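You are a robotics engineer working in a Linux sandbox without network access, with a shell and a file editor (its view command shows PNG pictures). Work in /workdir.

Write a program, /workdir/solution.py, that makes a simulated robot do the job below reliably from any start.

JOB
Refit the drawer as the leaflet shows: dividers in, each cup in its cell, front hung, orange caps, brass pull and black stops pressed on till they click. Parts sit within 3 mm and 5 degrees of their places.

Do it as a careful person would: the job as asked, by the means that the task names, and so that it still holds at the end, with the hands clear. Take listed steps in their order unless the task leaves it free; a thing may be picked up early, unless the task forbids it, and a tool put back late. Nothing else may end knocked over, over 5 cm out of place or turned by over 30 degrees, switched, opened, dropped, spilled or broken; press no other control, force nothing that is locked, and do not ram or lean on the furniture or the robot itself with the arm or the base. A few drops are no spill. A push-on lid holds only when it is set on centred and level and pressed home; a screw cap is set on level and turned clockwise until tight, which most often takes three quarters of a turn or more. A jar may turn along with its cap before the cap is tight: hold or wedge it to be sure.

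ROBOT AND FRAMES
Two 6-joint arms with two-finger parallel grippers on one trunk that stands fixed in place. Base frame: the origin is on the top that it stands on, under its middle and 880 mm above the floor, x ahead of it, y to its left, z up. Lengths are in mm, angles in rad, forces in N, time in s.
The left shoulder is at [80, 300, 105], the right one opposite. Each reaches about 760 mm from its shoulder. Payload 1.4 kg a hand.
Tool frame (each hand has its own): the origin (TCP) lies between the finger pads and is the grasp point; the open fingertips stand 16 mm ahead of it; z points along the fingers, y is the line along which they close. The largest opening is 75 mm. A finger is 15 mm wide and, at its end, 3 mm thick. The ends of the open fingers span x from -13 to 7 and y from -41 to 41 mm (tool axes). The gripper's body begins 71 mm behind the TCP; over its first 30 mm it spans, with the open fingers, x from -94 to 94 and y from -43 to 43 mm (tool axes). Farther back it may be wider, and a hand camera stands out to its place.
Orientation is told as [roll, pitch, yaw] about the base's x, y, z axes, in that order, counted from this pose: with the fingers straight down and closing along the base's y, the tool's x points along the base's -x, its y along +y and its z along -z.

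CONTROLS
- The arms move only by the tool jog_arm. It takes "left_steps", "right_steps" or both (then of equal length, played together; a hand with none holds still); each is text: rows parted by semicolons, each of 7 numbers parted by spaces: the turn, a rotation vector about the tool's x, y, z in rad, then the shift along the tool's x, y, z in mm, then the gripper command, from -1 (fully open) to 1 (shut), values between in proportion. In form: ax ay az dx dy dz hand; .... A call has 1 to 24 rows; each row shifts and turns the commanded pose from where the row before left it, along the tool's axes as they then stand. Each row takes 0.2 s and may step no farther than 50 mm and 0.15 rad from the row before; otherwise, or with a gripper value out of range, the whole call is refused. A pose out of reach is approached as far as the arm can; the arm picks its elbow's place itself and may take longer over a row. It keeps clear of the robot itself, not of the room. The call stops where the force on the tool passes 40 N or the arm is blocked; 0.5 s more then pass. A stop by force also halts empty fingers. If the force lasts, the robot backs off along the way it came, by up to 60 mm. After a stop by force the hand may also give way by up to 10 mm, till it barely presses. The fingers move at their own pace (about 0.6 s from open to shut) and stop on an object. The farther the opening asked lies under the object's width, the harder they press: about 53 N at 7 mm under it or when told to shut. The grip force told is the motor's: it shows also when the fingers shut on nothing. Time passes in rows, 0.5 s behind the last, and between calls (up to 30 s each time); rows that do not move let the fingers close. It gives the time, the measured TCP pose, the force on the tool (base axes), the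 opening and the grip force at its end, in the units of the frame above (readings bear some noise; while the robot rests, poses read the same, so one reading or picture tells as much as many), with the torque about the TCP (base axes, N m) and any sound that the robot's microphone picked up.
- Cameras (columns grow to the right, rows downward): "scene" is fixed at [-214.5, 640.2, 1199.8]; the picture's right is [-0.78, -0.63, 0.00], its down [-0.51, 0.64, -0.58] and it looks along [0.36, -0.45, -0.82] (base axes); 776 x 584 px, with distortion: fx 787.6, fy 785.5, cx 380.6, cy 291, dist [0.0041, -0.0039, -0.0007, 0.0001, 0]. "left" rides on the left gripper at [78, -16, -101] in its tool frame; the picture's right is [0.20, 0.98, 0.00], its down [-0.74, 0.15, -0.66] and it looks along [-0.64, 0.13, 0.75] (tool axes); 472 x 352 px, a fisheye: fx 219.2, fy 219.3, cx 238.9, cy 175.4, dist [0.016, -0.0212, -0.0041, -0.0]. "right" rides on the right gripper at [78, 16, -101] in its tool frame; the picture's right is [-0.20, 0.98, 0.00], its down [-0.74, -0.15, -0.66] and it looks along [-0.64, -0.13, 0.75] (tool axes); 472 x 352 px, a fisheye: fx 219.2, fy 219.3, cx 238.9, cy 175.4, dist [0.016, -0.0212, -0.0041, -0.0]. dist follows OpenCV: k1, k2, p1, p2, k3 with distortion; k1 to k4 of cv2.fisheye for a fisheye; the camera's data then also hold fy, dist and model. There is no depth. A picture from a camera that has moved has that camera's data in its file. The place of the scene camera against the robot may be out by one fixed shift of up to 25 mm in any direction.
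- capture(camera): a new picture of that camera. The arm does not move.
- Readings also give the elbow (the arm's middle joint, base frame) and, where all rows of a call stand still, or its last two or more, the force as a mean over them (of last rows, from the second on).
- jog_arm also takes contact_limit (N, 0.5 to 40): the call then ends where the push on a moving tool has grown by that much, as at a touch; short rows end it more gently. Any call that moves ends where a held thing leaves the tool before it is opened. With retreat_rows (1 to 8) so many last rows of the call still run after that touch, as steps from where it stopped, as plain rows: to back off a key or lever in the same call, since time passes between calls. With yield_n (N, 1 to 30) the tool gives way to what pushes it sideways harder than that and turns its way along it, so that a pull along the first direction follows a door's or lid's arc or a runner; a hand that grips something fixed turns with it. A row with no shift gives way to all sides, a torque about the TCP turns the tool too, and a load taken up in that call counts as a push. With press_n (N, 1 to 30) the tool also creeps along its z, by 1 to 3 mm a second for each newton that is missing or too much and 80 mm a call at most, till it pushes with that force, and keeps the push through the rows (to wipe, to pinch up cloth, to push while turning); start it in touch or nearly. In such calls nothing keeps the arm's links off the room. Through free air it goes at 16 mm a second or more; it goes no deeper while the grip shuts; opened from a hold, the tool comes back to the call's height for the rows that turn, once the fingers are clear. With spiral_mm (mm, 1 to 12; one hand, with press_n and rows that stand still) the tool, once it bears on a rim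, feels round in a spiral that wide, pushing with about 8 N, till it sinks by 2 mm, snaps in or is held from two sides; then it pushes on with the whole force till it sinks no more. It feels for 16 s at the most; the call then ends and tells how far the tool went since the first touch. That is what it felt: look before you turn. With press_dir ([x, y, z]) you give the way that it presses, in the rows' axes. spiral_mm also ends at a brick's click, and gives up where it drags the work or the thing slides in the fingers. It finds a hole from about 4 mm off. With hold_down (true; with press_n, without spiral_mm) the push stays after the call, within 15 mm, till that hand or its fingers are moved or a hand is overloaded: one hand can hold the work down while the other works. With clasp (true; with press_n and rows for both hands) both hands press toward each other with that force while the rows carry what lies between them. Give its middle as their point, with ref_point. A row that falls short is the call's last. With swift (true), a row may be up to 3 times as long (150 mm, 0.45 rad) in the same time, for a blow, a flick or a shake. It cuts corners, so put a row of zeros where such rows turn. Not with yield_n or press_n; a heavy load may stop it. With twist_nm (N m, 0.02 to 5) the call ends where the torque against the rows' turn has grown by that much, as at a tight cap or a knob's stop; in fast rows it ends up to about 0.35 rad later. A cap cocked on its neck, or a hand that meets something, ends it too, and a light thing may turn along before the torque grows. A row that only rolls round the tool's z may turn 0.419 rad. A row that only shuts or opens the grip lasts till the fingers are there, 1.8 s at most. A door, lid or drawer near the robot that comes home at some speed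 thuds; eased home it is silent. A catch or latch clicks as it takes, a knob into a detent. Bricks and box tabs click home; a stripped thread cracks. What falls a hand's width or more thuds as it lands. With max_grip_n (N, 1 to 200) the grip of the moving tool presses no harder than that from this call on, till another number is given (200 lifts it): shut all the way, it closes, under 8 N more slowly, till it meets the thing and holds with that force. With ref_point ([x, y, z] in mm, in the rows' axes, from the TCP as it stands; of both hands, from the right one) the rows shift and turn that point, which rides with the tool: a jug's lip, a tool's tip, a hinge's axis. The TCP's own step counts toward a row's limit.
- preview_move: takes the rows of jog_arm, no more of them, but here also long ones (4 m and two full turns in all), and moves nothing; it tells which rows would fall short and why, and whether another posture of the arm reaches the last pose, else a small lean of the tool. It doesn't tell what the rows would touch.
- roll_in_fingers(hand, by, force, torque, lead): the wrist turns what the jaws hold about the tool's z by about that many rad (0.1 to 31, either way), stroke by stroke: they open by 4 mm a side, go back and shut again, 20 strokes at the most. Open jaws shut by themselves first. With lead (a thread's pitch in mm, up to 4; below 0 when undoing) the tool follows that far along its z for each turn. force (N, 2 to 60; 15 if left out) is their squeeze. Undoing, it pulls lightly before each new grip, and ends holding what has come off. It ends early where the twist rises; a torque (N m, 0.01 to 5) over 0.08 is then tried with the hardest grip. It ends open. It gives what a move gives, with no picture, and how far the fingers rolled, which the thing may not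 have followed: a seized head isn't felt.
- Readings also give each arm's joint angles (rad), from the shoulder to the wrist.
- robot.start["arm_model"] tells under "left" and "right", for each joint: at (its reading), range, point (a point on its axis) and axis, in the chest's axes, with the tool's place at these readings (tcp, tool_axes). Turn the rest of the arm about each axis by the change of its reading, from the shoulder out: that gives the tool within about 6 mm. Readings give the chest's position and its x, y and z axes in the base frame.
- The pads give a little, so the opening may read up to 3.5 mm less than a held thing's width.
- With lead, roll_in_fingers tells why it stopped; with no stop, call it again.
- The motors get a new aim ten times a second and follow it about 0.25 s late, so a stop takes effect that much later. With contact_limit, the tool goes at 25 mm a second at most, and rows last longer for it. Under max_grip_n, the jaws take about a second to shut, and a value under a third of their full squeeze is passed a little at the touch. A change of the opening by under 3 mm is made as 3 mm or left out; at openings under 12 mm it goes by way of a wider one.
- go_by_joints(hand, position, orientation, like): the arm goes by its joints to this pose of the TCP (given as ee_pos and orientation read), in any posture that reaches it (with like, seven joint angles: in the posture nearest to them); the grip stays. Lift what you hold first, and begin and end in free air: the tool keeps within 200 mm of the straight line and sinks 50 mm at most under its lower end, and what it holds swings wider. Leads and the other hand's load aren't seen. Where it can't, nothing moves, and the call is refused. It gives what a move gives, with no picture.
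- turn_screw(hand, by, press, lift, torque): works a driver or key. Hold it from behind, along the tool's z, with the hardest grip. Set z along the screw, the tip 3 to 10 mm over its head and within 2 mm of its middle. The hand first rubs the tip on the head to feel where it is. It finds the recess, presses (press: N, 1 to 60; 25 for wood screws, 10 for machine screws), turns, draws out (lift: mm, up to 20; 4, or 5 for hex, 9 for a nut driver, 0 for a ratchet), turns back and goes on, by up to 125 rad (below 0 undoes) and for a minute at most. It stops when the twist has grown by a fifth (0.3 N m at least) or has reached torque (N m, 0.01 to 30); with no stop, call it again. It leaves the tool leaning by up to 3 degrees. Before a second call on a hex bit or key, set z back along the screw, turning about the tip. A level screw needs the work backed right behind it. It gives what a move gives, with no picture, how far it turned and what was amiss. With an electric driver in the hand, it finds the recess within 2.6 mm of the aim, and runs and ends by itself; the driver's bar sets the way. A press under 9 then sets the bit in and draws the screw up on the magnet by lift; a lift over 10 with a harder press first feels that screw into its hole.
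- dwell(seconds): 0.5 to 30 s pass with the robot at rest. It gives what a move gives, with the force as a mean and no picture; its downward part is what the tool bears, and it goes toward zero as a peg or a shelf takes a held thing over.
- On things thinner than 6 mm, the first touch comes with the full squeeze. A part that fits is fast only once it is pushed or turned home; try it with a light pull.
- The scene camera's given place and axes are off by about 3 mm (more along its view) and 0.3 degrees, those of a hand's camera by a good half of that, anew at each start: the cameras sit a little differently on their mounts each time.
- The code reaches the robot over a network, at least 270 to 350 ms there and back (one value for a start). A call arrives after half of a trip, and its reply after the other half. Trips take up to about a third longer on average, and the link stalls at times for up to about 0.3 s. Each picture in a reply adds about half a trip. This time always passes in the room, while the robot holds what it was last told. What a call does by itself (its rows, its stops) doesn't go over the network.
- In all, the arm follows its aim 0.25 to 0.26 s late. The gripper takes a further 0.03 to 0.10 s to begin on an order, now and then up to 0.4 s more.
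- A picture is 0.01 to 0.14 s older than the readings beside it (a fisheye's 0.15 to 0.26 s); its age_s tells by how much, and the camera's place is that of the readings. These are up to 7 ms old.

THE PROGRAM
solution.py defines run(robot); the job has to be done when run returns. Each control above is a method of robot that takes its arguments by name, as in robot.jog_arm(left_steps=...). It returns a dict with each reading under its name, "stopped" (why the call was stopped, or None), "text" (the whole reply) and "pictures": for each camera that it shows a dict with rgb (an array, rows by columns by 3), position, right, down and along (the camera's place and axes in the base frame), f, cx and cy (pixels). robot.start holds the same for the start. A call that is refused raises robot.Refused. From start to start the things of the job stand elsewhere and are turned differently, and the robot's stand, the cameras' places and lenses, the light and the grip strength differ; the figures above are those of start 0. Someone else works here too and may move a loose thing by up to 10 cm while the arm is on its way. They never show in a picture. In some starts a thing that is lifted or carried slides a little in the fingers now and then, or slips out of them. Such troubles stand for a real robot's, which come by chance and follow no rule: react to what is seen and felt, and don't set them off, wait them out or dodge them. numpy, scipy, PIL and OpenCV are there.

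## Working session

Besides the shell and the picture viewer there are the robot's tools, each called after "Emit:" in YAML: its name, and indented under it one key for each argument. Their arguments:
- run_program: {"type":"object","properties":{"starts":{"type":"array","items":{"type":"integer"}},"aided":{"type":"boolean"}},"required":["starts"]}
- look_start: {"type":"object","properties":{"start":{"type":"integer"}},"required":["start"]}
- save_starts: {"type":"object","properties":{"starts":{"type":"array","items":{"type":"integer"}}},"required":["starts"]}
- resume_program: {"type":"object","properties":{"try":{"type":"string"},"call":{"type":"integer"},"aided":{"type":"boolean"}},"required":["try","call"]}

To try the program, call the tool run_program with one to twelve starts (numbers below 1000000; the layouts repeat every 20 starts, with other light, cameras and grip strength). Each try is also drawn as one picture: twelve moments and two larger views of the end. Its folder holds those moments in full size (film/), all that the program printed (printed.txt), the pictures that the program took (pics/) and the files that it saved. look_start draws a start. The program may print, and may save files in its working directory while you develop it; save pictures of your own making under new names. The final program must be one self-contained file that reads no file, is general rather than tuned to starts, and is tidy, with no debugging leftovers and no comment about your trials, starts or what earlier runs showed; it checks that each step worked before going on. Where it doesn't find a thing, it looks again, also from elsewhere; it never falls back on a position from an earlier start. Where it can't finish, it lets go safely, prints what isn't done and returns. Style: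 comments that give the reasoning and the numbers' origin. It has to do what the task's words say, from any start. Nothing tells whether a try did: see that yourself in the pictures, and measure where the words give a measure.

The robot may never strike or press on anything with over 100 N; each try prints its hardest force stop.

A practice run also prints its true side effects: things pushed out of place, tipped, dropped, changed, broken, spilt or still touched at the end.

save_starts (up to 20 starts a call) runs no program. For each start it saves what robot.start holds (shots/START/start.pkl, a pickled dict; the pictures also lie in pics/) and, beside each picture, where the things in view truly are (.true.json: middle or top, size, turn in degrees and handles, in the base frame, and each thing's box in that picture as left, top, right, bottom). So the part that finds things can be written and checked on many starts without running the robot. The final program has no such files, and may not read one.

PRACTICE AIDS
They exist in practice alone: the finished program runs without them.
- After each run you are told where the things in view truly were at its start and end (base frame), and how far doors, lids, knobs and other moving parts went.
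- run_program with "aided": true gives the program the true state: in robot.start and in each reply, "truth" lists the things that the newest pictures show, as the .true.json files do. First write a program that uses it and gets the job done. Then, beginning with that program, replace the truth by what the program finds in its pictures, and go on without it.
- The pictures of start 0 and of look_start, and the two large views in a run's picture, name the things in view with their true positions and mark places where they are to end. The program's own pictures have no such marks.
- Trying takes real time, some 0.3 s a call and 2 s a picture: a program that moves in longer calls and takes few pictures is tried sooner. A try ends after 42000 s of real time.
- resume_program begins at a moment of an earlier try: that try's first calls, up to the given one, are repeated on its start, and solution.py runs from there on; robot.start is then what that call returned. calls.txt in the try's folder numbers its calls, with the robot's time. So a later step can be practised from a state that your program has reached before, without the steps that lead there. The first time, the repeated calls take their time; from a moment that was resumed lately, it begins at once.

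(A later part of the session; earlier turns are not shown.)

```bash
cd /workdir && cat src/b_kit.py src/g_job.py
```

```text
# ---------------------------------------------------------------- the kit
# Sizes are the kit's own, in mm. The kit's frame has its origin on the table under the
# drawer's middle, x toward the drawer's back and z up.

BOARD, FLOOR, RIM = 16.0, 30.0, 85.8        # heights: work board, drawer floor, wall tops
LONG_GROOVES, SHORT_GROOVES = (34, -34), (-90, -30, 30, 90)
FRONT_STUDS = [(-87, -126), (-87, 126)]
BACK_STUDS = [(107.2, -120), (107.2, 120)]
FRONT_STUD_TOP, BACK_STUD_TOP = 99.0, 95.0

# The parts' colours in the hand cameras, as logarithms: red over green, blue over green, brightness.
COLOURS = dict(red=(1.07, -0.13, 4.0), blue=(-0.46, 0.54, 4.0), yellow=(0.3, -1.1, 4.3),
               white=(0.05, -0.08, 4.9), orange=(0.47, -0.58, 4.9), black=(0.08, -0.04, 4.1),
               brass=(0.24, -0.64, 4.8), sage=(-0.03, -0.12, 5.2), walnut=(0.33, -0.27, 4.4),
               birch=(0.27, -0.38, 5.0))
COLOUR_SCATTER = np.array([0.08, 0.1, 0.35])
LIT = np.array([0.75, 0.75, 1.15])      # a cup's outside is so much paler and brighter than its inside


def spans(half, cuts, width):
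    """What is left of -half..half between cuts of this width."""
    ends = [-half] + [c + s * width / 2 for c in sorted(cuts) for s in SIDES] + [half]
    return list(zip(ends[::2], ends[1::2]))


def make_drawer():
    """200 x 300 inside; 8 mm walls lined with 4 mm plates, whose 6.6 mm gaps are the grooves."""
    drawer = Thing("drawer")
    outline = [(112, 162), (112, -162), (-112, -162), (-112, 162), (112, 162)]
    for z in (24, RIM):
        drawer.line(*[(x, y, z) for x, y in outline])
    drawer.block((-112, 112), (-162, 162), (BOARD, FLOOR))
    for x, y in outline[1:]:
        drawer.line((x, y, 24), (x, y, RIM))
    for s in SIDES:
        drawer.block((104 * s, 112 * s), (-162, 162), (FLOOR, RIM))
        drawer.block((-112, 112), (154 * s, 162 * s), (FLOOR, RIM))
        for a, b in spans(150, SHORT_GROOVES, 6.6):
            drawer.block((100 * s, 104 * s), (a, b), (FLOOR, RIM - 2))
            drawer.line((100 * s, a, RIM - 5), (100 * s, a, FLOOR), (100 * s, b, FLOOR),
                        (100 * s, b, RIM - 5))
            drawer.line((100 * s, a + 3, RIM), (100 * s, b - 3, RIM))
        for a, b in spans(100, LONG_GROOVES, 6.6):
            drawer.block((a, b), (150 * s, 154 * s), (FLOOR, RIM - 2))
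            drawer.line((a, 150 * s, RIM - 5), (a, 150 * s, FLOOR), (b, 150 * s, FLOOR),
                        (b, 150 * s, RIM - 5))
            drawer.line((a + 3, 150 * s, RIM), (b - 3, 150 * s, RIM))
        # The corner blocks that carry the front's studs.
        drawer.block((-100, -75), (114 * s, 150 * s), (FLOOR, RIM))
        drawer.line((-75, 114 * s, FLOOR), (-75, 114 * s, RIM))
        for z in (FLOOR, RIM):
            drawer.line((-100, 114 * s, z), (-75, 114 * s, z), (-75, 150 * s, z))
    for x, y in FRONT_STUDS:
        drawer.post(x, y, (RIM, FRONT_STUD_TOP - 2), 2.9)
    for x, y in BACK_STUDS:
        drawer.post(x, y, (RIM, BACK_STUD_TOP - 2), 2.9)
    return drawer


def make_board():
    """The work board with the blocks that hold the drawer and the leaflet's plinth."""
    board = Thing("board")
    board.block((-147, 210), (-430, 430), (0, BOARD))
    board.line((-147, -430, BOARD), (-147, 430, BOARD))
    board.block((-1000, 1000), (-1000, 1000), (-50, 0))
    board.block((124, 300), (-199.3, 199.3), (BOARD, 60))
    for s in SIDES:
        board.line((124, 199.3 * s, 60), (124, 199.3 * s, BOARD), (200, 199.3 * s, BOARD))
        board.box((-87, -37), (162 * s, 174.3 * s), (BOARD, 40.5))
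        board.box((43, 93), (162 * s, 174.3 * s), (BOARD, 40.5))
        board.block((-122, -112), (85 * s, 135 * s), (BOARD, 25))
    return board


# The leaflet's plan "from above": where it shows the drawer's middle (y, z), and its scale.
PLAN_MIDDLE, PLAN_SCALE = np.array([-101, 51.4]), 0.259
CELLS = np.array(list(itertools.product((-68.5, 0, 68.5), (-120, -60, 0, 60, 120))))


def make_leaflet():
    """It leans back by 30 degrees; its frame has z up the sheet and x into it."""
    leaflet = Thing("leaflet")
    leaflet.block((0, 10), (-210.8, 210.8), (0, 300))
    leaflet.line((0, -210.8, 280), (0, -210.8, 0), (0, 210.8, 0), (0, 210.8, 280))
    leaflet.pose = frame((127.2, 0, 64.5), (0, np.pi / 6, 0))
    return leaflet


def make_hand(opening):
    """A gripper in its tool frame. Its wedge fingers flare on the side away from the camera;
    the hollow of that flare counts as filled."""
    hand = Thing("hand")
    for s in SIDES:
        def across(thickness):
            return s * opening / 2, s * (opening / 2 + thickness)
        hand.block((-5, 5), across(3), (16, 0), (-23, 7), across(6), spacing=6)
        hand.block((-23, 7), across(6), (0, -59), (-94, 10), across(23), spacing=8)
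        hand.block((-94, 10), across(23), (-59, -72), (-94, 11), across(27), spacing=20)
    hand.block((-94, 12), (-34, 34), (-64, -72), spacing=60)        # the fingers' carriages
    hand.block((-94, 3), (-46, 46), (-72, -100), spacing=30)
    hand.block((-76, -12), (-32, 32), (-100, -260), spacing=60)
    return hand


class Grip:
    """A tool pose in a part's frame, and the part's width between the pads.

    The open hand may come down shy of that pose, along its closing line; the fingers then
    slide the part over as they shut.
    """

    def __init__(self, pose, width, cost=0.0, shy=0.0):
        self.pose, self.width, self.cost = pose, width, cost + abs(shy) / 10
        self.taking = pose @ frame((0, shy, 0))
        self.wide = min(width + 20, 75)         # the opening to take it
        self.narrow = min(width + 9, 75)        # and to let go of it
        self.inside = False                     # a finger reaches into the part


class Part(Thing):
    """A thing to fit. Its frame has z up and its origin in the middle of its underside."""

    def __init__(self, name, size, colour):
        super().__init__(name)
        self.size, self.colour = np.array(size, float), np.array(COLOURS[colour])
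        # Errors of place are judged at its marks, and its colour at its patches.
        self.marks = np.array([(i, j, 0) for i in SIDES for j in SIDES]) * self.size / 2
        self.foot = np.sign(self.marks) * (3 + self.size / 12)      # it stands if there is ground under these
        self.patches = np.vstack([self.marks * share for share in (0, 0.25, 0.5)]) + (0, 0, size[2])
        self.dyed = np.zeros((0, 3))    # points just inside its outline, if its hue is unlike the wood's
        self.turns = (0, np.pi)         # turns about z that leave it looking the same
        self.stances = [np.eye(4)]      # the ways it stands, which a look at its top does not tell apart
        self.falls = []                 # the ways it may lie and still be set upright again
        self.least_fit = 0.3            # the share of its edges that must be found to believe in it
        self.squeeze = 200              # N; 200 is the full grip
        self.give = 4.5                 # mm that the opening may read under its width
        self.weight = 0.3               # N
        self.speed = FAST               # at which it is carried
        self.drag = 1.5                 # N that it may take to slide it down into its place
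        self.stands = (0,)              # how far above the board it may be stored
        self.holders = Thing("holders")     # what it is stored in, which stays behind
        self.movable = False            # it stands free, so that someone may shift it
        self.small = max(size) < 25     # in the hand, the fingers hide it from the other hand's camera
        self.pokes = []                 # for a push fit: tool poses whose shut fingertips press it home
        self.grips = []
        self.lift = size[2] + 22        # so far up it is clear of its neighbours
        self.gate = RIM - FLOOR         # how far above its place it may first catch on something
        self.sway = (7, 7)              # mm along its x and y by which it is stirred where it catches
        self.entry = None               # poses against its place: it arrives, is measured, goes in
        self.found = False              # its pose is known well enough to keep clear of it
        self.known = False              # its pose is measured and it has not been touched since
        self.fell = False               # it has slipped or gone missing, so it may lie on its side
        self.goes = 0                   # how often it was tried in vain in the present grip
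        self.evidence = 0               # how many more of its edges were last found than by chance
        self.snapped = False            # it was heard to snap home
        self.placed = False

    def alike(self, poses):
        """For each pose in turn, all the poses that look the same."""
        return (poses[..., None, :, :] @ frame(turn=np.outer(self.turns, (0, 0, 1)))).reshape(-1, 4, 4)

    def add_grips(self, height, ahead, widths, tilts, shies=(0,)):
        """Grips from above. The point of the pads that is so far ahead of the tool's origin
        comes to this height; widths maps the hand's yaw to the part's width that way.
        A hand that leans backward costs more, since its flare then comes low."""
        for (yaw, width), tilt, shy in itertools.product(widths.items(), tilts, shies):
            pose = hand_pose((0, 0, height), yaw, tilt) @ frame((0, 0, -ahead))
            self.grips.append(Grip(pose, width, max(tilt, -4 * tilt), shy))

    def add_pokes(self, x):
        """The fingers end in an arc of about 8 mm radius, whose middle comes over this x.

        A leaning hand cocks the part on its stud, where it may jam; so leaning costs much.
        """
        self.pokes = [Grip(hand_pose((x, 0, self.size[2] + 8), yaw, tilt) @ frame((0.5, 0, -8)), 0, 30 * tilt)
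                      for yaw in np.arange(12) * np.pi / 6 for tilt in (0, 0.1, 0.2, 0.3, 0.4)]

    def set_entry(self, *waypoints):
        """Waypoints are a shift along its x, a height over the gate, and a dip of its x end."""
        self.entry = np.array([frame((x, 0, self.gate + z), (0, dip, 0)) for x, z, dip in waypoints])


def make_divider(name, length, notches, notch_z):
    """6 x 36 mm strips with 6.6 mm notches that reach half way, from notch_z."""
    part = Part(name, (length, 6, 36), "walnut")
    part.block((-length / 2, length / 2), (-3, 3), (18, 36 - notch_z))
    for y in (-3, 3):
        part.line((-length / 2, y, notch_z), (-length / 2, y, 36 - notch_z),
                  (length / 2, y, 36 - notch_z), (length / 2, y, notch_z))
    for a, b in spans(length / 2, notches, 6.6):
        part.block((a, b), (-3, 3), (18, notch_z))
        part.line(*[(x, y, notch_z) for x, y in ((a, -3), (b, -3), (b, 3), (a, 3), (a, -3))])
    for x, y in itertools.product(notches, (-3, 3)):
        part.line((x - 3.3, y, notch_z), (x - 3.3, y, 18), (x + 3.3, y, 18), (x + 3.3, y, notch_z))
    for s in SIDES:
        part.line((s * length / 2, -3, 36 - notch_z), (s * length / 2, 3, 36 - notch_z))
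    part.patches[:, 2] -= 6
    part.least_fit = 0.24       # its lower edges are faint in the rack's shade
    part.add_grips(27, 0, {0: 6, np.pi: 6}, (0.18, 0.26, 0.35, 0.44, 0.53, 0.62))
    # Level, it has only 1 mm to spare at either end. So one end goes in first, aimed at the
    # middle of its 4 mm deep groove, and is pushed to that groove's bottom to clear the other.
    dip = 12 / length
    # The arm's friction swallows some 4 mm of that push.
    part.set_entry((-1.5, 32, dip), (-1.5, 12, dip), (-1.5, 0, dip), (5.5, 0, dip), (5.5, -5, 0), (1, -8, 0))
    return part


# Loose parts may be shifted close to the drawer or the leaflet, where only a leaning hand has room.
LEANS = (-0.6, -0.3, 0, 0.15, 0.3, 0.45, 0.6, 0.85)


CUP_SLOPE = 2.8 / 52        # a cup narrows by 2.8 mm a side toward its foot


def make_cup(colour):
    """Thin-walled, with rounded corners."""
    part = Part(colour + " cup", (60, 52, 52), colour)
    for x, y in ((30, 22), (26, 26)):
        part.block((2.8 - x, x - 2.8), (2.8 - y, y - 2.8), (0, 51), (-x, x), (-y, y))
    for x, y, z in ((30.3, 26.3, 52), (27.8, 23.8, 52), (27.3, 23.3, 0)):
        for s in SIDES:
            part.line((4 - x, s * y, z), (x - 4, s * y, z))
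            part.line((s * x, 4 - y, z), (s * x, y - 4, z))
    for i, j in itertools.product(SIDES, SIDES):
        ends = np.linspace((23.4 * i, 19.4 * j, 2), (26.2 * i, 22.2 * j, 50), 4)
        part.posts += [(ends[k:k + 2], 4) for k in range(3)]
    part.dyed = np.array([(i * (23.6 + CUP_SLOPE * z), j * (19.6 + CUP_SLOPE * z), z) for z in (3, 26, 49)
                          for i, j in itertools.product((-1, 0, 1), repeat=2) if i or j])
    part.squeeze, part.movable, part.drag = 14, True, 0
    # The fingertips stay above the dividers, whose tops are 16 mm under a seated cup's rim.
    widths = {0: 52, np.pi: 52, np.pi / 2: 60, -np.pi / 2: 60}
    part.add_grips(47, 10, widths, LEANS)
    # Where the open hand has no room round it, one of its 2.5 mm walls is pinched.
    for grip, s in itertools.product(list(part.grips), SIDES):
        outward = s * grip.pose[:3, 1]
        wall = frame((grip.width / 2 - 1.3) * outward + (0, 0, 47), CUP_SLOPE * np.cross((0, 0, 1), outward))
        part.grips.append(Grip(wall @ raised(grip.pose, -47), 2.5, grip.cost + 2.5))
        part.grips[-1].inside = True
    # On its side it is taken aslant and swung upright; if need be, it is first moved as it lies.
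    for lean in (-1.5, -0.8, 1.05, 1.5):
        part.add_grips(40, 10, widths, [lean])
        for grip in part.grips[-len(widths):]:
            grip.cost = 3 * lean ** 2
    for axis, quarter in itertools.product(np.eye(3)[:2], range(4)):
        tipped = frame(turn=axis * (np.pi / 2 - CUP_SLOPE)) @ frame((0, 0, -26))
        fall = upright(0, 0, 0, quarter * np.pi / 2) @ tipped
        part.falls.append(raised(fall, -carry(fall, part.skin)[:, 2].min()))
    part.set_entry((0, 26, 0), (0, 6, 0), (0, -8, 0))
    return part


def make_plug(name, colour, diameter, height, stud):
    """A cap or a stop: round, with a hole from below and a dome of about 2 mm on top."""
    part = Part(name, (diameter, diameter, height), colour)
    part.post(0, 0, (0.7, height - 2.2), diameter / 2)
    for z in (0.7, height - 2.2):
        part.ring(0, 0, z, diameter / 2 - 0.2)
    part.marks = np.array([(0, 0, 0), (0, 0, height)])
    part.turns = np.arange(12) * np.pi / 6
    part.weight, part.movable, part.give = 0.05, True, 8        # rubber squashes in the grip
    part.add_pokes(0)
    # The fingertips stay 4 mm above its underside, so that they don't land before it is home.
    part.add_grips(9.5, 11, {yaw: diameter for yaw in part.turns}, LEANS)
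    part.gate = stud
    part.set_entry((0, 32, 0), (0, 5, 0), (0, -6, 0))
    return part


EITHER_WAY = [upright(0, 0, 0, yaw) for yaw in (0, np.pi)]
BRACKET_UNDERSIDE, BRACKET_TOP = 56.8, 59.6     # above the front's lower edge


def make_front():
    """The front panel, with two brackets toward x and two pins for the pull."""
    part = Part("front", (18, 360, 85), "sage")
    part.box((-9, 9), (-180, 180), (0, 85))
    for s in SIDES:
        part.box((9, 44), (115 * s, 137 * s), (BRACKET_UNDERSIDE, BRACKET_TOP))
        part.box((9, 11.5), (115 * s, 137 * s), (BRACKET_TOP, 77))
        part.ring(34, 126 * s, BRACKET_TOP, 3.4)
        part.post(0, 22 * s, (85, 91), 2)
        part.holders.block((-15, 15), (86 * s, 104 * s), (0, 26))
    part.turns, part.stances, part.weight = (0,), EITHER_WAY, 3.0
    part.speed = FAST / 2       # a slab of 18 x 85 mm topples if it lands at 160 mm/s
    # The fingertips stay above the drawer's front wall, which ends 28 mm under the hung front's top.
    part.add_grips(78, 0, {np.pi / 2: 18, -np.pi / 2: 18}, (0, 0.15, 0.3, 0.45))
    # It comes from ahead of the drawer and is laid against its wall, which squares it to the studs.
    part.lift, part.gate, part.sway = 45, FRONT_STUD_TOP - RIM, (0, 10)
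    part.set_entry((-22, 18, 0), (-4, 6, 0), (2, 5, 0), (2, -7, 0))
    return part


PULL_HOLES, PULL_SEAT = 6.8, 10.0       # where its holes are in x, and its seat above its lips' ends


def make_pull():
    """A channel with 2.5 mm lips. Its thick half, with two holes, lies on the front's top edge."""
    part = Part("brass pull", (40.4, 72, 15.6), "brass")
    part.block((-20.2, 20.2), (-36, 36), (13, 15.6))
    part.block((-2.5, 20.2), (-36, 36), (PULL_SEAT, 15.6))
    profile = [(-20.2, 15.6), (-20.2, 0), (-17.7, 0), (-17.7, 13), (-2.5, 13), (-2.5, PULL_SEAT),
               (17.7, PULL_SEAT), (17.7, 0), (20.2, 0), (20.2, 15.6), (-20.2, 15.6)]
    for s in SIDES:
        part.block((17.7 * s, 20.2 * s), (-36, 36), (0, 13))
        part.line(*[(x, 36 * s, z) for x, z in profile])
        part.ring(PULL_HOLES, 22 * s, 15.6, 2.6)
        for z in (0, 15.6):
            part.line((20.2 * s, -36, z), (20.2 * s, 36, z))
    part.holders.block((-2, 16), (-30, 30), (-6, PULL_SEAT))
    part.turns, part.stances, part.weight, part.stands = (0,), EITHER_WAY, 1.0, (6, 0)
    part.add_pokes(PULL_HOLES)
    part.add_grips(8, 9, {np.pi / 2: 40.4, -np.pi / 2: 40.4}, (-0.45, -0.3, -0.15, 0, 0.15, 0.3), (0, -4, 4))
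    part.gate = 7                       # the pins stand 7 mm over the hung front
    part.set_entry((0, 25, 0), (0, 8, 0), (0, -5, 0))
    return part

# ---------------------------------------------------------------- the job

CUP_COLOURS = ("red", "blue", "yellow", "white")
FRONT_PLACE = upright(-121, 0, RIM - BRACKET_UNDERSIDE)
CAP_SEAT = FRONT_PLACE[2, 3] + BRACKET_TOP


class Job(Fitter):

    def __init__(self, robot):
        self.front = make_front()
        parts = [self.front]
        parts += [make_divider("short divider", 206, LONG_GROOVES, 0) for _ in SHORT_GROOVES]
        parts += [make_divider("long divider", 306, SHORT_GROOVES, 36) for _ in LONG_GROOVES]
        parts += [make_cup(colour) for colour in CUP_COLOURS] + [make_pull()]
        parts += [make_plug("orange cap", "orange", 16, 16, FRONT_STUD_TOP - CAP_SEAT) for _ in FRONT_STUDS]
        parts += [make_plug("black stop", "black", 18, 14, BACK_STUD_TOP - RIM) for _ in BACK_STUDS]
        super().__init__(robot, parts)
        self.plan = {}

    def survey(self):
        """Find the kit and its parts with both hand cameras, and read the leaflet."""
        views = []
        for part in self.parts:
            part.found = part.known = False
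        for arm in self.arms:
            arm.sync()
            arm.set_opening(0)
            arm.slide(raised(arm.tool(), 20), 60)
            arm.follow([arm.solve(hand_pose((0, 190 * arm.sign, 165), -1.4 * arm.sign, 0.1))], FAST)
            views.append(self.look(arm))
            self.go(arm, arm.solve(hand_pose((-20, 70 * arm.sign, 150), -0.3 * arm.sign, 0.15)))
            views.append(self.look(arm))
            arm.home = arm.solve(hand_pose((0, 300 * arm.sign, 160), 0, 0.1))
            spots = np.mgrid[-140:210:25, 190:441:25, 50:51].reshape(3, -1).T * (1., arm.sign, 1)
            for _ in range(5):
                views.append(self.scout(arm, spots, views))
            self.go(arm, arm.home)
        # The largest first, since a short divider's edges also fit on a long one.
        for kind in dict.fromkeys(part.name for part in sorted(self.parts, key=lambda part: -part.size.max())):
            twins = [part for part in self.parts if part.name == kind]
            self.detect(twins, views, BOARD + np.array(twins[0].stands))
        self.read_plan(views)
        for part in self.parts:
            if part.found:
                part.holders.pose = part.pose
                self.fixed.append(part.holders)

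    def read_plan(self, views):
        """Tell from the leaflet's plan which cell each cup belongs in."""
        patch = np.array(list(itertools.product((-10, 0, 10), repeat=2)))
        on_sheet = PLAN_MIDDLE + PLAN_SCALE * (CELLS[:, None] + patch)[..., ::-1]
        points = carry(self.leaflet.pose, np.insert(on_sheet, 0, -0.5, axis=2))
        for _ in range(4):
            hues = np.array([colour_at(cell, views, solids_of(self.fixed))[:2] for cell in points])
            hues -= np.median(hues, 0)      # most cells show the bare wood, in the same light
            for colour in CUP_COLOURS:
                printed = 0.55 * np.subtract(COLOURS[colour], COLOURS["birch"])[:2]     # print is paler
                misses = norm(hues - printed, axis=1)
                if misses.min() < norm(printed) / 2:
                    self.plan[colour] = CELLS[misses.argmin()]
            if len({tuple(cell) for cell in self.plan.values()}) == len(CUP_COLOURS):
                return
            self.plan, views = {}, [self.scout(self.right, points[:, 4], views) for _ in range(2)]
        raise Setback("the leaflet's plan cannot be read")

    def find(self, part):
        """Look for a part round where it last was, then over the whole board and the table before it."""
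        spots, views = np.mgrid[-240:210:25, -437:440:25, 50:51].reshape(3, -1).T * 1.0, []
        distances = norm(spots[:, :2] - part.pose[:2, 3], axis=1)
        near = spots[distances < distances.min() + 130]
        for spots, arms in ((near, [self.left if near[:, 1].mean() > 0 else self.right]), (spots, self.arms)):
            for arm in arms:
                arm.set_opening(0)      # shut fingers hide the least
                views += [self.scout(arm, spots, views) for _ in range(3 + len(arms) // 2)]
                self.make_way()
            self.detect([part], views, [*BOARD + np.array(part.stands), 0, FLOOR])
            if part.found:
                return
        part.fell = True
        raise Setback("the %s cannot be found" % part.name)

    def steps(self):
        """The leaflet's order: each step is a method and its arguments."""
        def fit(kind, goal):
            spare = [part for part in self.parts if part.name == kind and not part.placed]
            return self.install, max(spare, key=lambda part: part.found), goal

        yield self.survey,
        for x in LONG_GROOVES:
            yield fit("long divider", upright(x, 0, FLOOR, np.pi / 2))
        for y in SHORT_GROOVES:
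            yield fit("short divider", upright(0, y, FLOOR))
        # From the back, so that the hands reach over no cup. A held cup seems about 1 mm nearer
        # to the hand's camera than it is, and would catch on the divider behind its cell.
        for colour, (x, y) in sorted(self.plan.items(), key=lambda entry: -entry[1][0]):
            yield fit(colour + " cup", upright(x - 0.8, y, FLOOR))
        yield fit("front", FRONT_PLACE)
        for x, y in FRONT_STUDS:
            yield fit("orange cap", upright(x, y, CAP_SEAT))
        yield fit("brass pull", FRONT_PLACE @ frame((-PULL_HOLES, 0, 85 - PULL_SEAT)))
        for x, y in BACK_STUDS:
            yield fit("black stop", upright(x, y, RIM))

    def finish(self):
        """Put down what a hand still holds, bring the hands clear and tell what is left to do."""
        for _ in range(3):
            try:
                self.recover()
                for arm in self.arms:
                    if arm.load:
                        self.put_away(arm)
                # They end beside the drawer and turned to it, so that their cameras show the work.
                for arm in self.arms:
                    arm.home = arm.solve(hand_pose((0, 280 * arm.sign, 160), -1.0 * arm.sign, 0.2))
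                self.make_way()
                break
            except TROUBLES as setback:
                self.note(setback)
        left = [part.name for part in self.parts if not part.placed]
        print("Not fitted: %s." % ", ".join(left) if left else "The drawer is refitted.")


def run(robot):
    job = Job(robot)
    try:
        for step in job.steps():
            job.persist(*step)
    except Setback as setback:
        print("Giving up, since %s." % setback)
    job.finish()
```

```bash
cd /workdir && cat src/d_arm.py
```

```text
# ---------------------------------------------------------------- arms

JOINTS = [0, 1, 3, 4, 5, 6]     # the readings' third angle is always zero
ROW_TIME = 0.2

# Per joint, from the shoulder out.
STIFFNESS = np.array([85, 85, 85, 10, 10, 10]) * 1e3        # N mm per rad of command error
FRICTION = np.array([6, 17, 15, 12, 11, 10]) * 1e-3         # rad of command error before it moves
PLAY = np.array([2.9, 0.8, 0.5, 1.7, 1.7, 2.3]) * 1e-3      # rad that the link trails the motor
DELAY = np.array([0.08, 0.08, 0.08, 0.2, 0.2, 0.2])         # s that it trails a moving command
RUN_UP = np.array([14, 0, 0, 0, -24, 24]) * 1e-3            # rad, for joints that a descent leaves still

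# What the pictures teach about an arm, and how far each figure may be out at first: the base's
# shift and turn against the kit, the joints' zeros, their sag per 100 mm of the hand's lever,
# the camera's seat, and an error of each joint that holds only near the present posture.
ZERO, SAG, SEAT, NEAR = (slice(i, i + 6) for i in range(6, 30, 6))
DOUBT = np.array([30, 30, 8, 0.02, 0.02, 0.08] + [0.01, 0.02, 0.02, 0.045, 0.045, 0.045]
                 + [1e-4, 0.004, 0.004, 0.015, 0.015, 0.005] + [1.5, 1.5, 2, 0.003, 0.003, 0.003]
                 + [0.0015, 0.0015, 0.0015, 0.0025, 0.0025, 0.0025])
VIEW_NOISE = spread_of([0.15] * 3, [0.001] * 3)     # what the edge model itself is out by


class Arm:
    """One arm. Its angles are the motors' readings, less the play."""

    def __init__(self, robot, side):
        self.robot, self.side, self.sign = robot, side, 1 if side == "left" else -1
        start, model = robot.start, robot.start["arm_model"][side]
        chest = np.array(start["chest position"])
        self.rest = np.array(model["at"])[JOINTS]
        self.limits = np.array(model["range"])[JOINTS].T
        self.points = np.array(model["point"])[JOINTS] + chest
        self.axes = unit(np.array(model["axis"])[JOINTS])
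        self.screws = np.zeros((6, 4, 4))
        self.screws[:, :3, :3] = np.cross(np.eye(3), self.axes[:, None])
        self.screws[:, :3, 3] = np.cross(self.points, self.axes)
        self.rest_tool = frame(model["tcp"] + chest, turn_of(np.array(model["tool_axes"]).T))
        self.lens = Lens(start["pictures"][side])
        self.mount = inv(self.told_pose(start)) @ camera_pose(start["pictures"][side])
        self.state, self.spread = np.zeros(30), np.diag(DOUBT ** 2)
        self.state[0] = -300        # first guess: the drawer is amid the space that both hands reach
        self.motors, self.play = np.array(start[side + "_joint angles"])[JOINTS], np.zeros(6)
        # Per joint, how far the command must lead: a part for either way, and one that changes
        # sign with the way. Their spread is in units of one move's scatter.
        self.leads = np.stack([np.zeros(6), FRICTION + PLAY], 1)
        self.lead_spread = np.tile(np.diag([2.0, 0.7]), (6, 1, 1))
        self.tie, self.ties, self.settled = self.mount, 0, False
        self.popped = False                 # a push fit was heard to come loose
        self.work = self.load = None        # the part that it last touched, and the one that it holds
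        self.in_hand = self.grip = self.hand_opening = None
        self.forearm = Thing("forearm")
        self.forearm.block((-40, 300), (-45, 45), (-45, 70), spacing=60)
        self.pedestal = Thing("pedestal")
        self.pedestal.block((-50, 50), (-50, 50), (0, 150), spacing=60)
        x, y, _ = -self.points[0]           # the robot's mast, between the two pedestals
        self.pedestal.block((x - 60, x + 50), (y - 50, y + 50), (0, 600), spacing=60)
        self.read(start)
        self.command, self.synced, self.asked_opening = self.motors, False, self.opening
        self.seen_at = self.home = self.angles

    # -- kinematics

    def chain(self, angles):
        """The model's tool pose and Jacobian in the robot's frame, and the joints' places."""
        change = (angles - self.rest)[..., None, None]
        steps = (np.eye(4) + np.sin(change) * self.screws
                 + (1 - np.cos(change)) * (self.screws @ self.screws))
        links = [steps[..., 0, :, :]]
        for joint in range(1, 6):
            links.append(links[-1] @ steps[..., joint, :, :])
        tool, links = links[-1] @ self.rest_tool, np.stack(links, -3)
        axes = (links[..., :3, :3] @ self.axes[..., None])[..., 0]
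        places = carry(links, self.points[:, None])[..., 0, :]
        slopes = np.concatenate([np.cross(axes, tool[..., None, :3, 3] - places), axes], -1)
        return tool, np.swapaxes(slopes, -1, -2), places

    def model(self, angles):
        return self.chain(angles)[0]

    def tool(self, angles=None, state=None):
        """Where the tool truly is, in the kit's frame, by what the pictures have taught."""
        angles = self.angles if angles is None else angles
        state = self.state if state is None else state
        levers = (self.chain(angles)[1][..., 2, :] - self.chain(self.rest)[1][2]) / 100
        true = angles + state[..., ZERO] + state[..., SAG] * levers + state[..., NEAR]
        return self.base(state) @ self.model(true)

    @staticmethod
    def base(state):
        return frame(turn=state[..., 3:6]) @ frame(state[..., :3])

    def seat(self, state=None):
        seat = (self.state if state is None else state)[..., SEAT]
        return self.mount @ frame(seat[..., :3], seat[..., 3:])

    def camera(self, state=None):
        return self.tool(state=state) @ self.seat(state)

    def slopes(self, angles):
        """The Jacobian in the kit's axes."""
        return np.kron(np.eye(2), self.base(self.state)[:3, :3]) @ self.chain(angles + self.state[ZERO])[1]

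    def solve(self, pose, guess=None):
        """Angles that put the tool at pose; not a number where there are none."""
        if guess is None:
            # Turn the resting posture toward the pose, and its last joint to the pose's yaw.
            local = inv(self.base(self.state)) @ pose
            offset = carry(local, np.array([[-44.0, 0, -180]]))[..., 0, :] - self.points[0]
            bearing = np.arctan2(offset[..., 1], offset[..., 0])
            yaw = np.arctan2(-local[..., 0, 1], local[..., 1, 1])
            guess = np.broadcast_to(self.rest, bearing.shape + (6,)).copy()
            guess[..., 0] = bearing * self.axes[0, 2]
            guess[..., 5] = (yaw - bearing + np.pi) % (2 * np.pi) - np.pi
        angles = np.broadcast_to(guess, pose.shape[:-2] + (6,)).copy()
        for _ in range(16):
            error = gap(self.tool(angles), pose)[..., None]
            step = np.linalg.solve(self.slopes(angles) + 1e-9 * np.eye(6), error)[..., 0]
            size = np.abs(step).max(-1, keepdims=True)
            angles += step * np.minimum(1, 0.4 / (size + 1e-12))
            if size.max() < 2e-5:
                break
        return np.where(size < 1e-3, angles, np.nan)

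    def margin(self, angles):
        """How far the nearest joint is from its limit; -1 where there are no angles."""
        free = np.minimum(angles - self.limits[0], self.limits[1] - angles).min(-1)
        return np.nan_to_num(free, nan=-1.0)

    def elbow_room(self, angles):
        """Roughly, the mm that hand, camera and load have to spare from the own base and upper arm."""
        tool, _, places = self.chain(angles)
        points, radii = np.array([(0, 0, -100), self.mount[:3, 3]]), [115, 70]
        if self.load:
            ends = carry(self.in_hand, self.load.skin[::10])
            points, radii = np.vstack([points, ends]), radii + [60] * len(ends)
        points, spare = carry(tool, points), []
        for low, high in ((places[..., 0, :] * (1, 1, 0), places[..., 1, :]),
                          (places[..., 1, :], places[..., 2, :])):
            bone, offset = (high - low)[..., None, :], points - low[..., None, :]
            share = ((offset * bone).sum(-1) / (bone ** 2).sum(-1)).clip(0, 1)
            spare.append((norm(offset - share[..., None] * bone, axis=-1) - radii).min(-1))
        return np.minimum(*spare)

    # -- learning from pictures

    def camera_slopes(self):
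        return gap(self.camera(), self.camera(self.state + 1e-5 * np.eye(30))).T / 1e-5

    def camera_spread(self):
        """Let the near errors fade with the way gone, and tell how unsure the camera's pose is."""
        keep = np.ones(30)
        keep[NEAR] = np.exp(-norm(self.angles - self.seen_at) / 0.6 - 0.03)
        self.state, self.seen_at = self.state * keep, self.angles
        self.spread = self.spread * np.outer(keep, keep) + np.diag(DOUBT ** 2 * (1 - keep ** 2))
        slopes = self.camera_slopes()
        return slopes @ self.spread @ slopes.T + VIEW_NOISE

    def learn(self, camera, information):
        """A Kalman step, given the camera's likeliest pose after a picture."""
        before = self.state
        for _ in range(3):
            slopes = self.camera_slopes()
            spread = slopes @ self.spread @ slopes.T + VIEW_NOISE
            gain = self.spread @ slopes.T @ inv(spread)
            self.state = before + gain @ (gap(self.camera(), camera) + slopes @ (self.state - before))
        self.spread = self.spread - gain @ (spread - inv(inv(spread) + information)) @ gain.T
        self.update_bodies()

    def learn_seat(self):
        """The pads hold a part in their middle. Where it seems to be off, the camera's seat is."""
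        slopes = np.zeros(30)
        slopes[SEAT][:3] = self.mount[1, :3]
        pull = self.spread @ slopes
        gain = pull / (slopes @ pull + 0.6 ** 2)        # one picture tells it to about 0.6 mm
        self.state = self.state - gain * (self.in_hand @ self.grip.pose)[1, 3]
        self.spread = self.spread - np.outer(gain, pull)
        self.in_hand = inv(self.tool()) @ self.load.pose
        self.update_bodies()

    # -- readings

    def told_pose(self, reply):
        turn = Rotation.from_euler("xyz", reply[self.side + "_orientation"]).as_rotvec()
        return frame(reply[self.side + "_ee_pos"], turn) @ DOWN

    def read(self, reply):
        self.opening, self.force = reply[self.side + "_opening"], reply[self.side + "_contact_force"]
        heard = reply.get("heard") or ""
        self.popped |= "pop" in heard
        if self.work and ("snap" in heard or "click" in heard):
            self.work.snapped = True
        self.read_pose(self.told_pose(reply), np.array(reply[self.side + "_joint angles"])[JOINTS])

    def read_pose(self, told, motors):
        """Take the motors' angles from the told pose, which is steadier than their own readings."""
        for _ in range(3):
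            tool, slopes, _ = self.chain(motors)
            motors = motors + np.linalg.solve(slopes, gap(tool, told))
        self.play = np.clip(self.play + motors - self.motors, -PLAY, PLAY)
        self.motors, self.angles = motors, motors - self.play
        self.update_bodies()

    def update_bodies(self):
        opening = round(self.opening)
        if opening != self.hand_opening:
            self.hand_opening, self.hand = opening, self.shape(opening)
            self.mask = self.lens.mask(make_hand(opening), self.mount)
        self.hand.pose = self.tool()
        elbow, wrist = carry(self.base(self.state), self.chain(self.angles)[2][2:4])
        x, y, z = wrist - elbow
        self.forearm.pose = upright(*elbow, np.arctan2(y, x)) @ frame(turn=(0, -np.arctan2(z, np.hypot(x, y)), 0))
        self.pedestal.pose = self.base(self.state) @ frame(self.points[0] * (1, 1, 0))
        if self.load:
            self.load.pose = self.hand.pose @ self.in_hand

    def bodies(self):
        return [self.hand, self.forearm, self.pedestal]

    def skin(self):
        """Points on the hand and its load, in the tool's frame."""
        return np.vstack([self.hand.skin, carry(self.in_hand, self.load.skin)]) if self.load else self.hand.skin

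    def shape(self, opening):
        """The gripper with its camera, a 20 mm cube on a stick."""
        hand = make_hand(opening)
        x, y, z = self.mount[:3, 3]
        hand.block((x - 13, x + 15), (y - 13, y + 13), (z + 9, z - 19), spacing=30)
        return hand

    def snap(self):
        """A picture. Its camera's place is the newest reading, by way of their mean tie at rest."""
        picture = self.robot.capture(camera=self.side)["pictures"][self.side]
        camera = camera_pose(picture)
        if self.settled:
            self.ties += 1
            step = gap(self.tie, inv(self.model(self.motors)) @ camera) / self.ties
            self.tie = motion(step, self.tie[:3, 3]) @ self.tie
        self.read_pose(camera @ inv(self.tie), self.motors)
        self.settled = False
        return picture["rgb"]

    # -- moving

    def rows(self, commands):
        poses = self.model(np.vstack([self.command, commands]))
        steps = inv(poses[:-1]) @ poses[1:]
        grip = np.full((len(steps), 1), np.clip(1 - self.asked_opening / 37.5, -1, 1))
        table = np.hstack([turn_of(steps[:, :3, :3]), steps[:, :3, 3], grip])
        return {self.side + "_steps": "; ".join(" ".join("%.5f" % v for v in row) for row in table)}

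    def can_follow(self, path, other=None, other_path=()):
        """Ask the robot, which knows best where it would meet itself. The other arm moves after."""
        path = path[::-1][::len(path) // 20 + 1][::-1]      # it takes 24 rows at most
        rows = self.rows(np.vstack([path] + [path[-1]] * len(other_path)))
        if len(other_path):
            rows.update(other.rows(np.vstack([other.command] * len(path) + [other_path])))
        try:
            return "fall short" not in self.robot.preview_move(**rows)["text"]
        except self.robot.Refused:
            return False

    def can_take(self, poses):
        """Whether the robot would go by its joints to the first tool pose, and on to the others."""
        stations = self.solve(poses)
        return self.margin(stations).min() > 0 and self.can_follow(
            np.vstack([np.linspace(self.angles, stations[0], 10)[1:], stations[1:]]))

    def send(self, commands, **options):
        """Command these motor angles, one set a row."""
        ends = np.vstack([self.command, np.clip(commands, *(self.limits + [[0.002], [-0.002]]))])
        steps = gap(self.model(ends[:-1]), self.model(ends[1:]))
        rows = np.maximum(norm(steps[:, :3], axis=1) / 46, norm(steps[:, 3:], axis=1) / 0.14)
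        commands = np.vstack([np.linspace(a, b, int(n) + 2)[1:]         # a row's limits: 50, 0.15
                              for a, b, n in zip(ends, ends[1:], rows)])
        for first in range(0, len(commands), 24):
            chunk = commands[first:first + 24]
            try:
                reply = self.robot.jog_arm(**self.rows(chunk), **options)
            except self.robot.Refused as refusal:
                raise Setback("a move was refused: %s" % refusal)
            self.command, self.settled = chunk[-1], False
            self.read(reply)
            if reply["stopped"] or "short" in reply["text"]:
                self.command, self.synced = self.motors, False
                raise Setback("the %s arm stopped: %s" % (self.side, reply["stopped"] or "no reach"))

    def sync(self):
        """In free air: set the command outright, since rows only tell changes of it."""
        pose = self.model(self.motors)
        turn = Rotation.from_matrix((pose @ DOWN)[:3, :3]).as_euler("xyz")
        try:
            reply = self.robot.go_by_joints(hand=self.side, position=pose[:3, 3].tolist(),
                                            orientation=turn.tolist(),
                                            like=np.insert(self.motors, 2, 0).tolist())
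        except self.robot.Refused:
            return
        self.command, self.synced = self.motors, True
        self.read(reply)

    def bearing(self, angles, force):
        """The command's lead that makes the soft joints push with force (N, kit's axes)."""
        return (np.swapaxes(self.slopes(angles)[..., :3, :], -1, -2) @ force[..., None])[..., 0] / STIFFNESS

    def follow(self, path, speed, settle=3, push=0.0, free=True):
        """Move along a path of angles, commanding ahead of friction and weight.

        speed (mm/s) and push (N, downward) hold for the whole path or for each of its points.
        The error left by a move through free air teaches how far ahead to command next time.
        """
        path = np.vstack([self.angles, path])
        # The way of the farthest point of the hand or of a divider, about 200 mm out.
        steps = gap(self.model(path[:-1]), self.model(path[1:]))
        ways = np.maximum(norm(steps[:, :3], axis=1), np.abs(np.diff(path, axis=0)).max(1) * 250)
        times = np.r_[0, np.cumsum(ways / speed + 1e-6)]
        # An even pace with soft ends; these last longer for a fast move.
        even = np.ones(int(np.ceil(times[-1] / ROW_TIME)))
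        eased = np.r_[0, np.cumsum(np.convolve(even, np.ones(2 + 2 * (np.min(speed) > 50))))]
        eased *= times[-1] / eased[-1]
        aims = np.stack([np.interp(eased, times, column) for column in path.T], 1)
        pushes = np.interp(eased, times[1:], np.broadcast_to(push, len(ways))) - self.weight()
        pace = np.vstack([aims[2:] - aims[:-2], np.zeros(6)]) / (2 * ROW_TIME)
        senses, sense, anchor, turned = [], np.zeros(6), aims[0].copy(), aims[0].copy()
        for aim in np.vstack([aims[2:], aims[-1]]):
            moving = (np.abs(aim - anchor) > 2e-3) | ((aim - anchor) * sense > 0)
            turned = np.where(moving & (np.sign(aim - anchor) != sense), anchor, turned)
            sense, anchor = np.where(moving, np.sign(aim - anchor), sense), np.where(moving, aim, anchor)
            senses.append(sense)
        commands = (aims[1:] + self.leads[:, 0] + np.array(senses) * self.leads[:, 1] + DELAY * pace
                    + self.bearing(aims[1:], pushes[1:, None] * (0, 0, -1)))
        self.send(np.vstack([commands] + [commands[-1]] * settle))
        # The readings miss a turn back within the call, which takes up the play anew.
        sense = np.where(np.abs(aims[-1] - turned) > 8e-3, sense, 0)
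        self.play = np.where(sense != 0, sense * PLAY, self.play)
        self.read_pose(self.model(self.motors), self.motors)
        self.lead_spread[:, 0, 0] += (norm(path[-1] - path[0]) / 0.8) ** 2 + 0.06
        self.settled = settle >= 3
        # Lag and friction leave the hand about 10 mm off at most.
        if free and norm(gap(self.model(aims[-1]), self.model(self.angles))[:3]) > 20:
            self.relax()
            self.synced = False
            raise Setback("the %s arm is held up" % self.side)
        if free and self.settled:
            basis = np.stack([np.abs(sense), sense], 1)
            pull = (self.lead_spread @ basis[..., None])[..., 0]
            gain = pull / ((pull * basis).sum(1, keepdims=True) + 1)
            self.leads += gain * np.clip(aims[-1] - self.angles, -0.025, 0.025)[:, None]
            self.lead_spread -= gain[:, :, None] * pull[:, None]

    def holds(self, part):
        """Whether the fingers stand as far apart as with this part between them."""
        return max(self.grip.width - part.give, 1) < self.opening < self.grip.width + 2

    def weight(self):
        return self.load.weight if self.load else 0.0

    def reach(self, poses):
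        """The angles, near the present ones, for these tool poses."""
        path = self.solve(np.array(poses), self.angles)
        if self.margin(path).min() < 0:
            raise Setback("the %s arm cannot reach" % self.side)
        return path

    def slide(self, pose, speed, **options):
        """Go straight to a tool pose."""
        self.follow(self.reach(straight(self.tool(), pose)), speed, **options)

    def approach(self, poses, speed=9, free=True):
        """Come down on the first tool pose, and go on through the others at speed.

        Small corrections are lost in the friction. So each joint takes a run-up, always from
        the same side, and trails its command as it did the time before.
        """
        onward = [pose for a, b in zip(poses, poses[1:]) for pose in straight(a, b)]
        path = self.reach([raised(poses[0], 8), poses[0]] + onward)
        path[0] += RUN_UP
        self.follow(path, np.r_[30, 16, [speed] * len(onward)], free=free)

    def lift(self, height):
        """Go straight up by height, slowly at first; where the arm ends, stop short of it."""
        heights = np.linspace(0, height, int(height / 8) + 2)[1:]
        path = self.solve(np.array([raised(self.tool(), h) for h in heights]), self.angles)
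        usable = np.logical_and.accumulate(self.margin(path) > 0)
        if usable.any():
            self.follow(path[usable], np.where(heights < 22, 25, 70)[usable])

    def relax(self):
        """Put each command in the middle of its joint's friction, so that nothing presses."""
        slack = self.angles + self.leads[:, 0] + self.bearing(self.angles, np.array([0, 0, self.weight()]))
        count = int(np.abs(slack - self.command).max() / 0.04) + 1
        self.send(np.linspace(self.command, slack, count + 1)[1:])

    def set_opening(self, opening, **options):
        self.asked_opening = opening
        self.send(np.array([self.command] * 3), **options)
```

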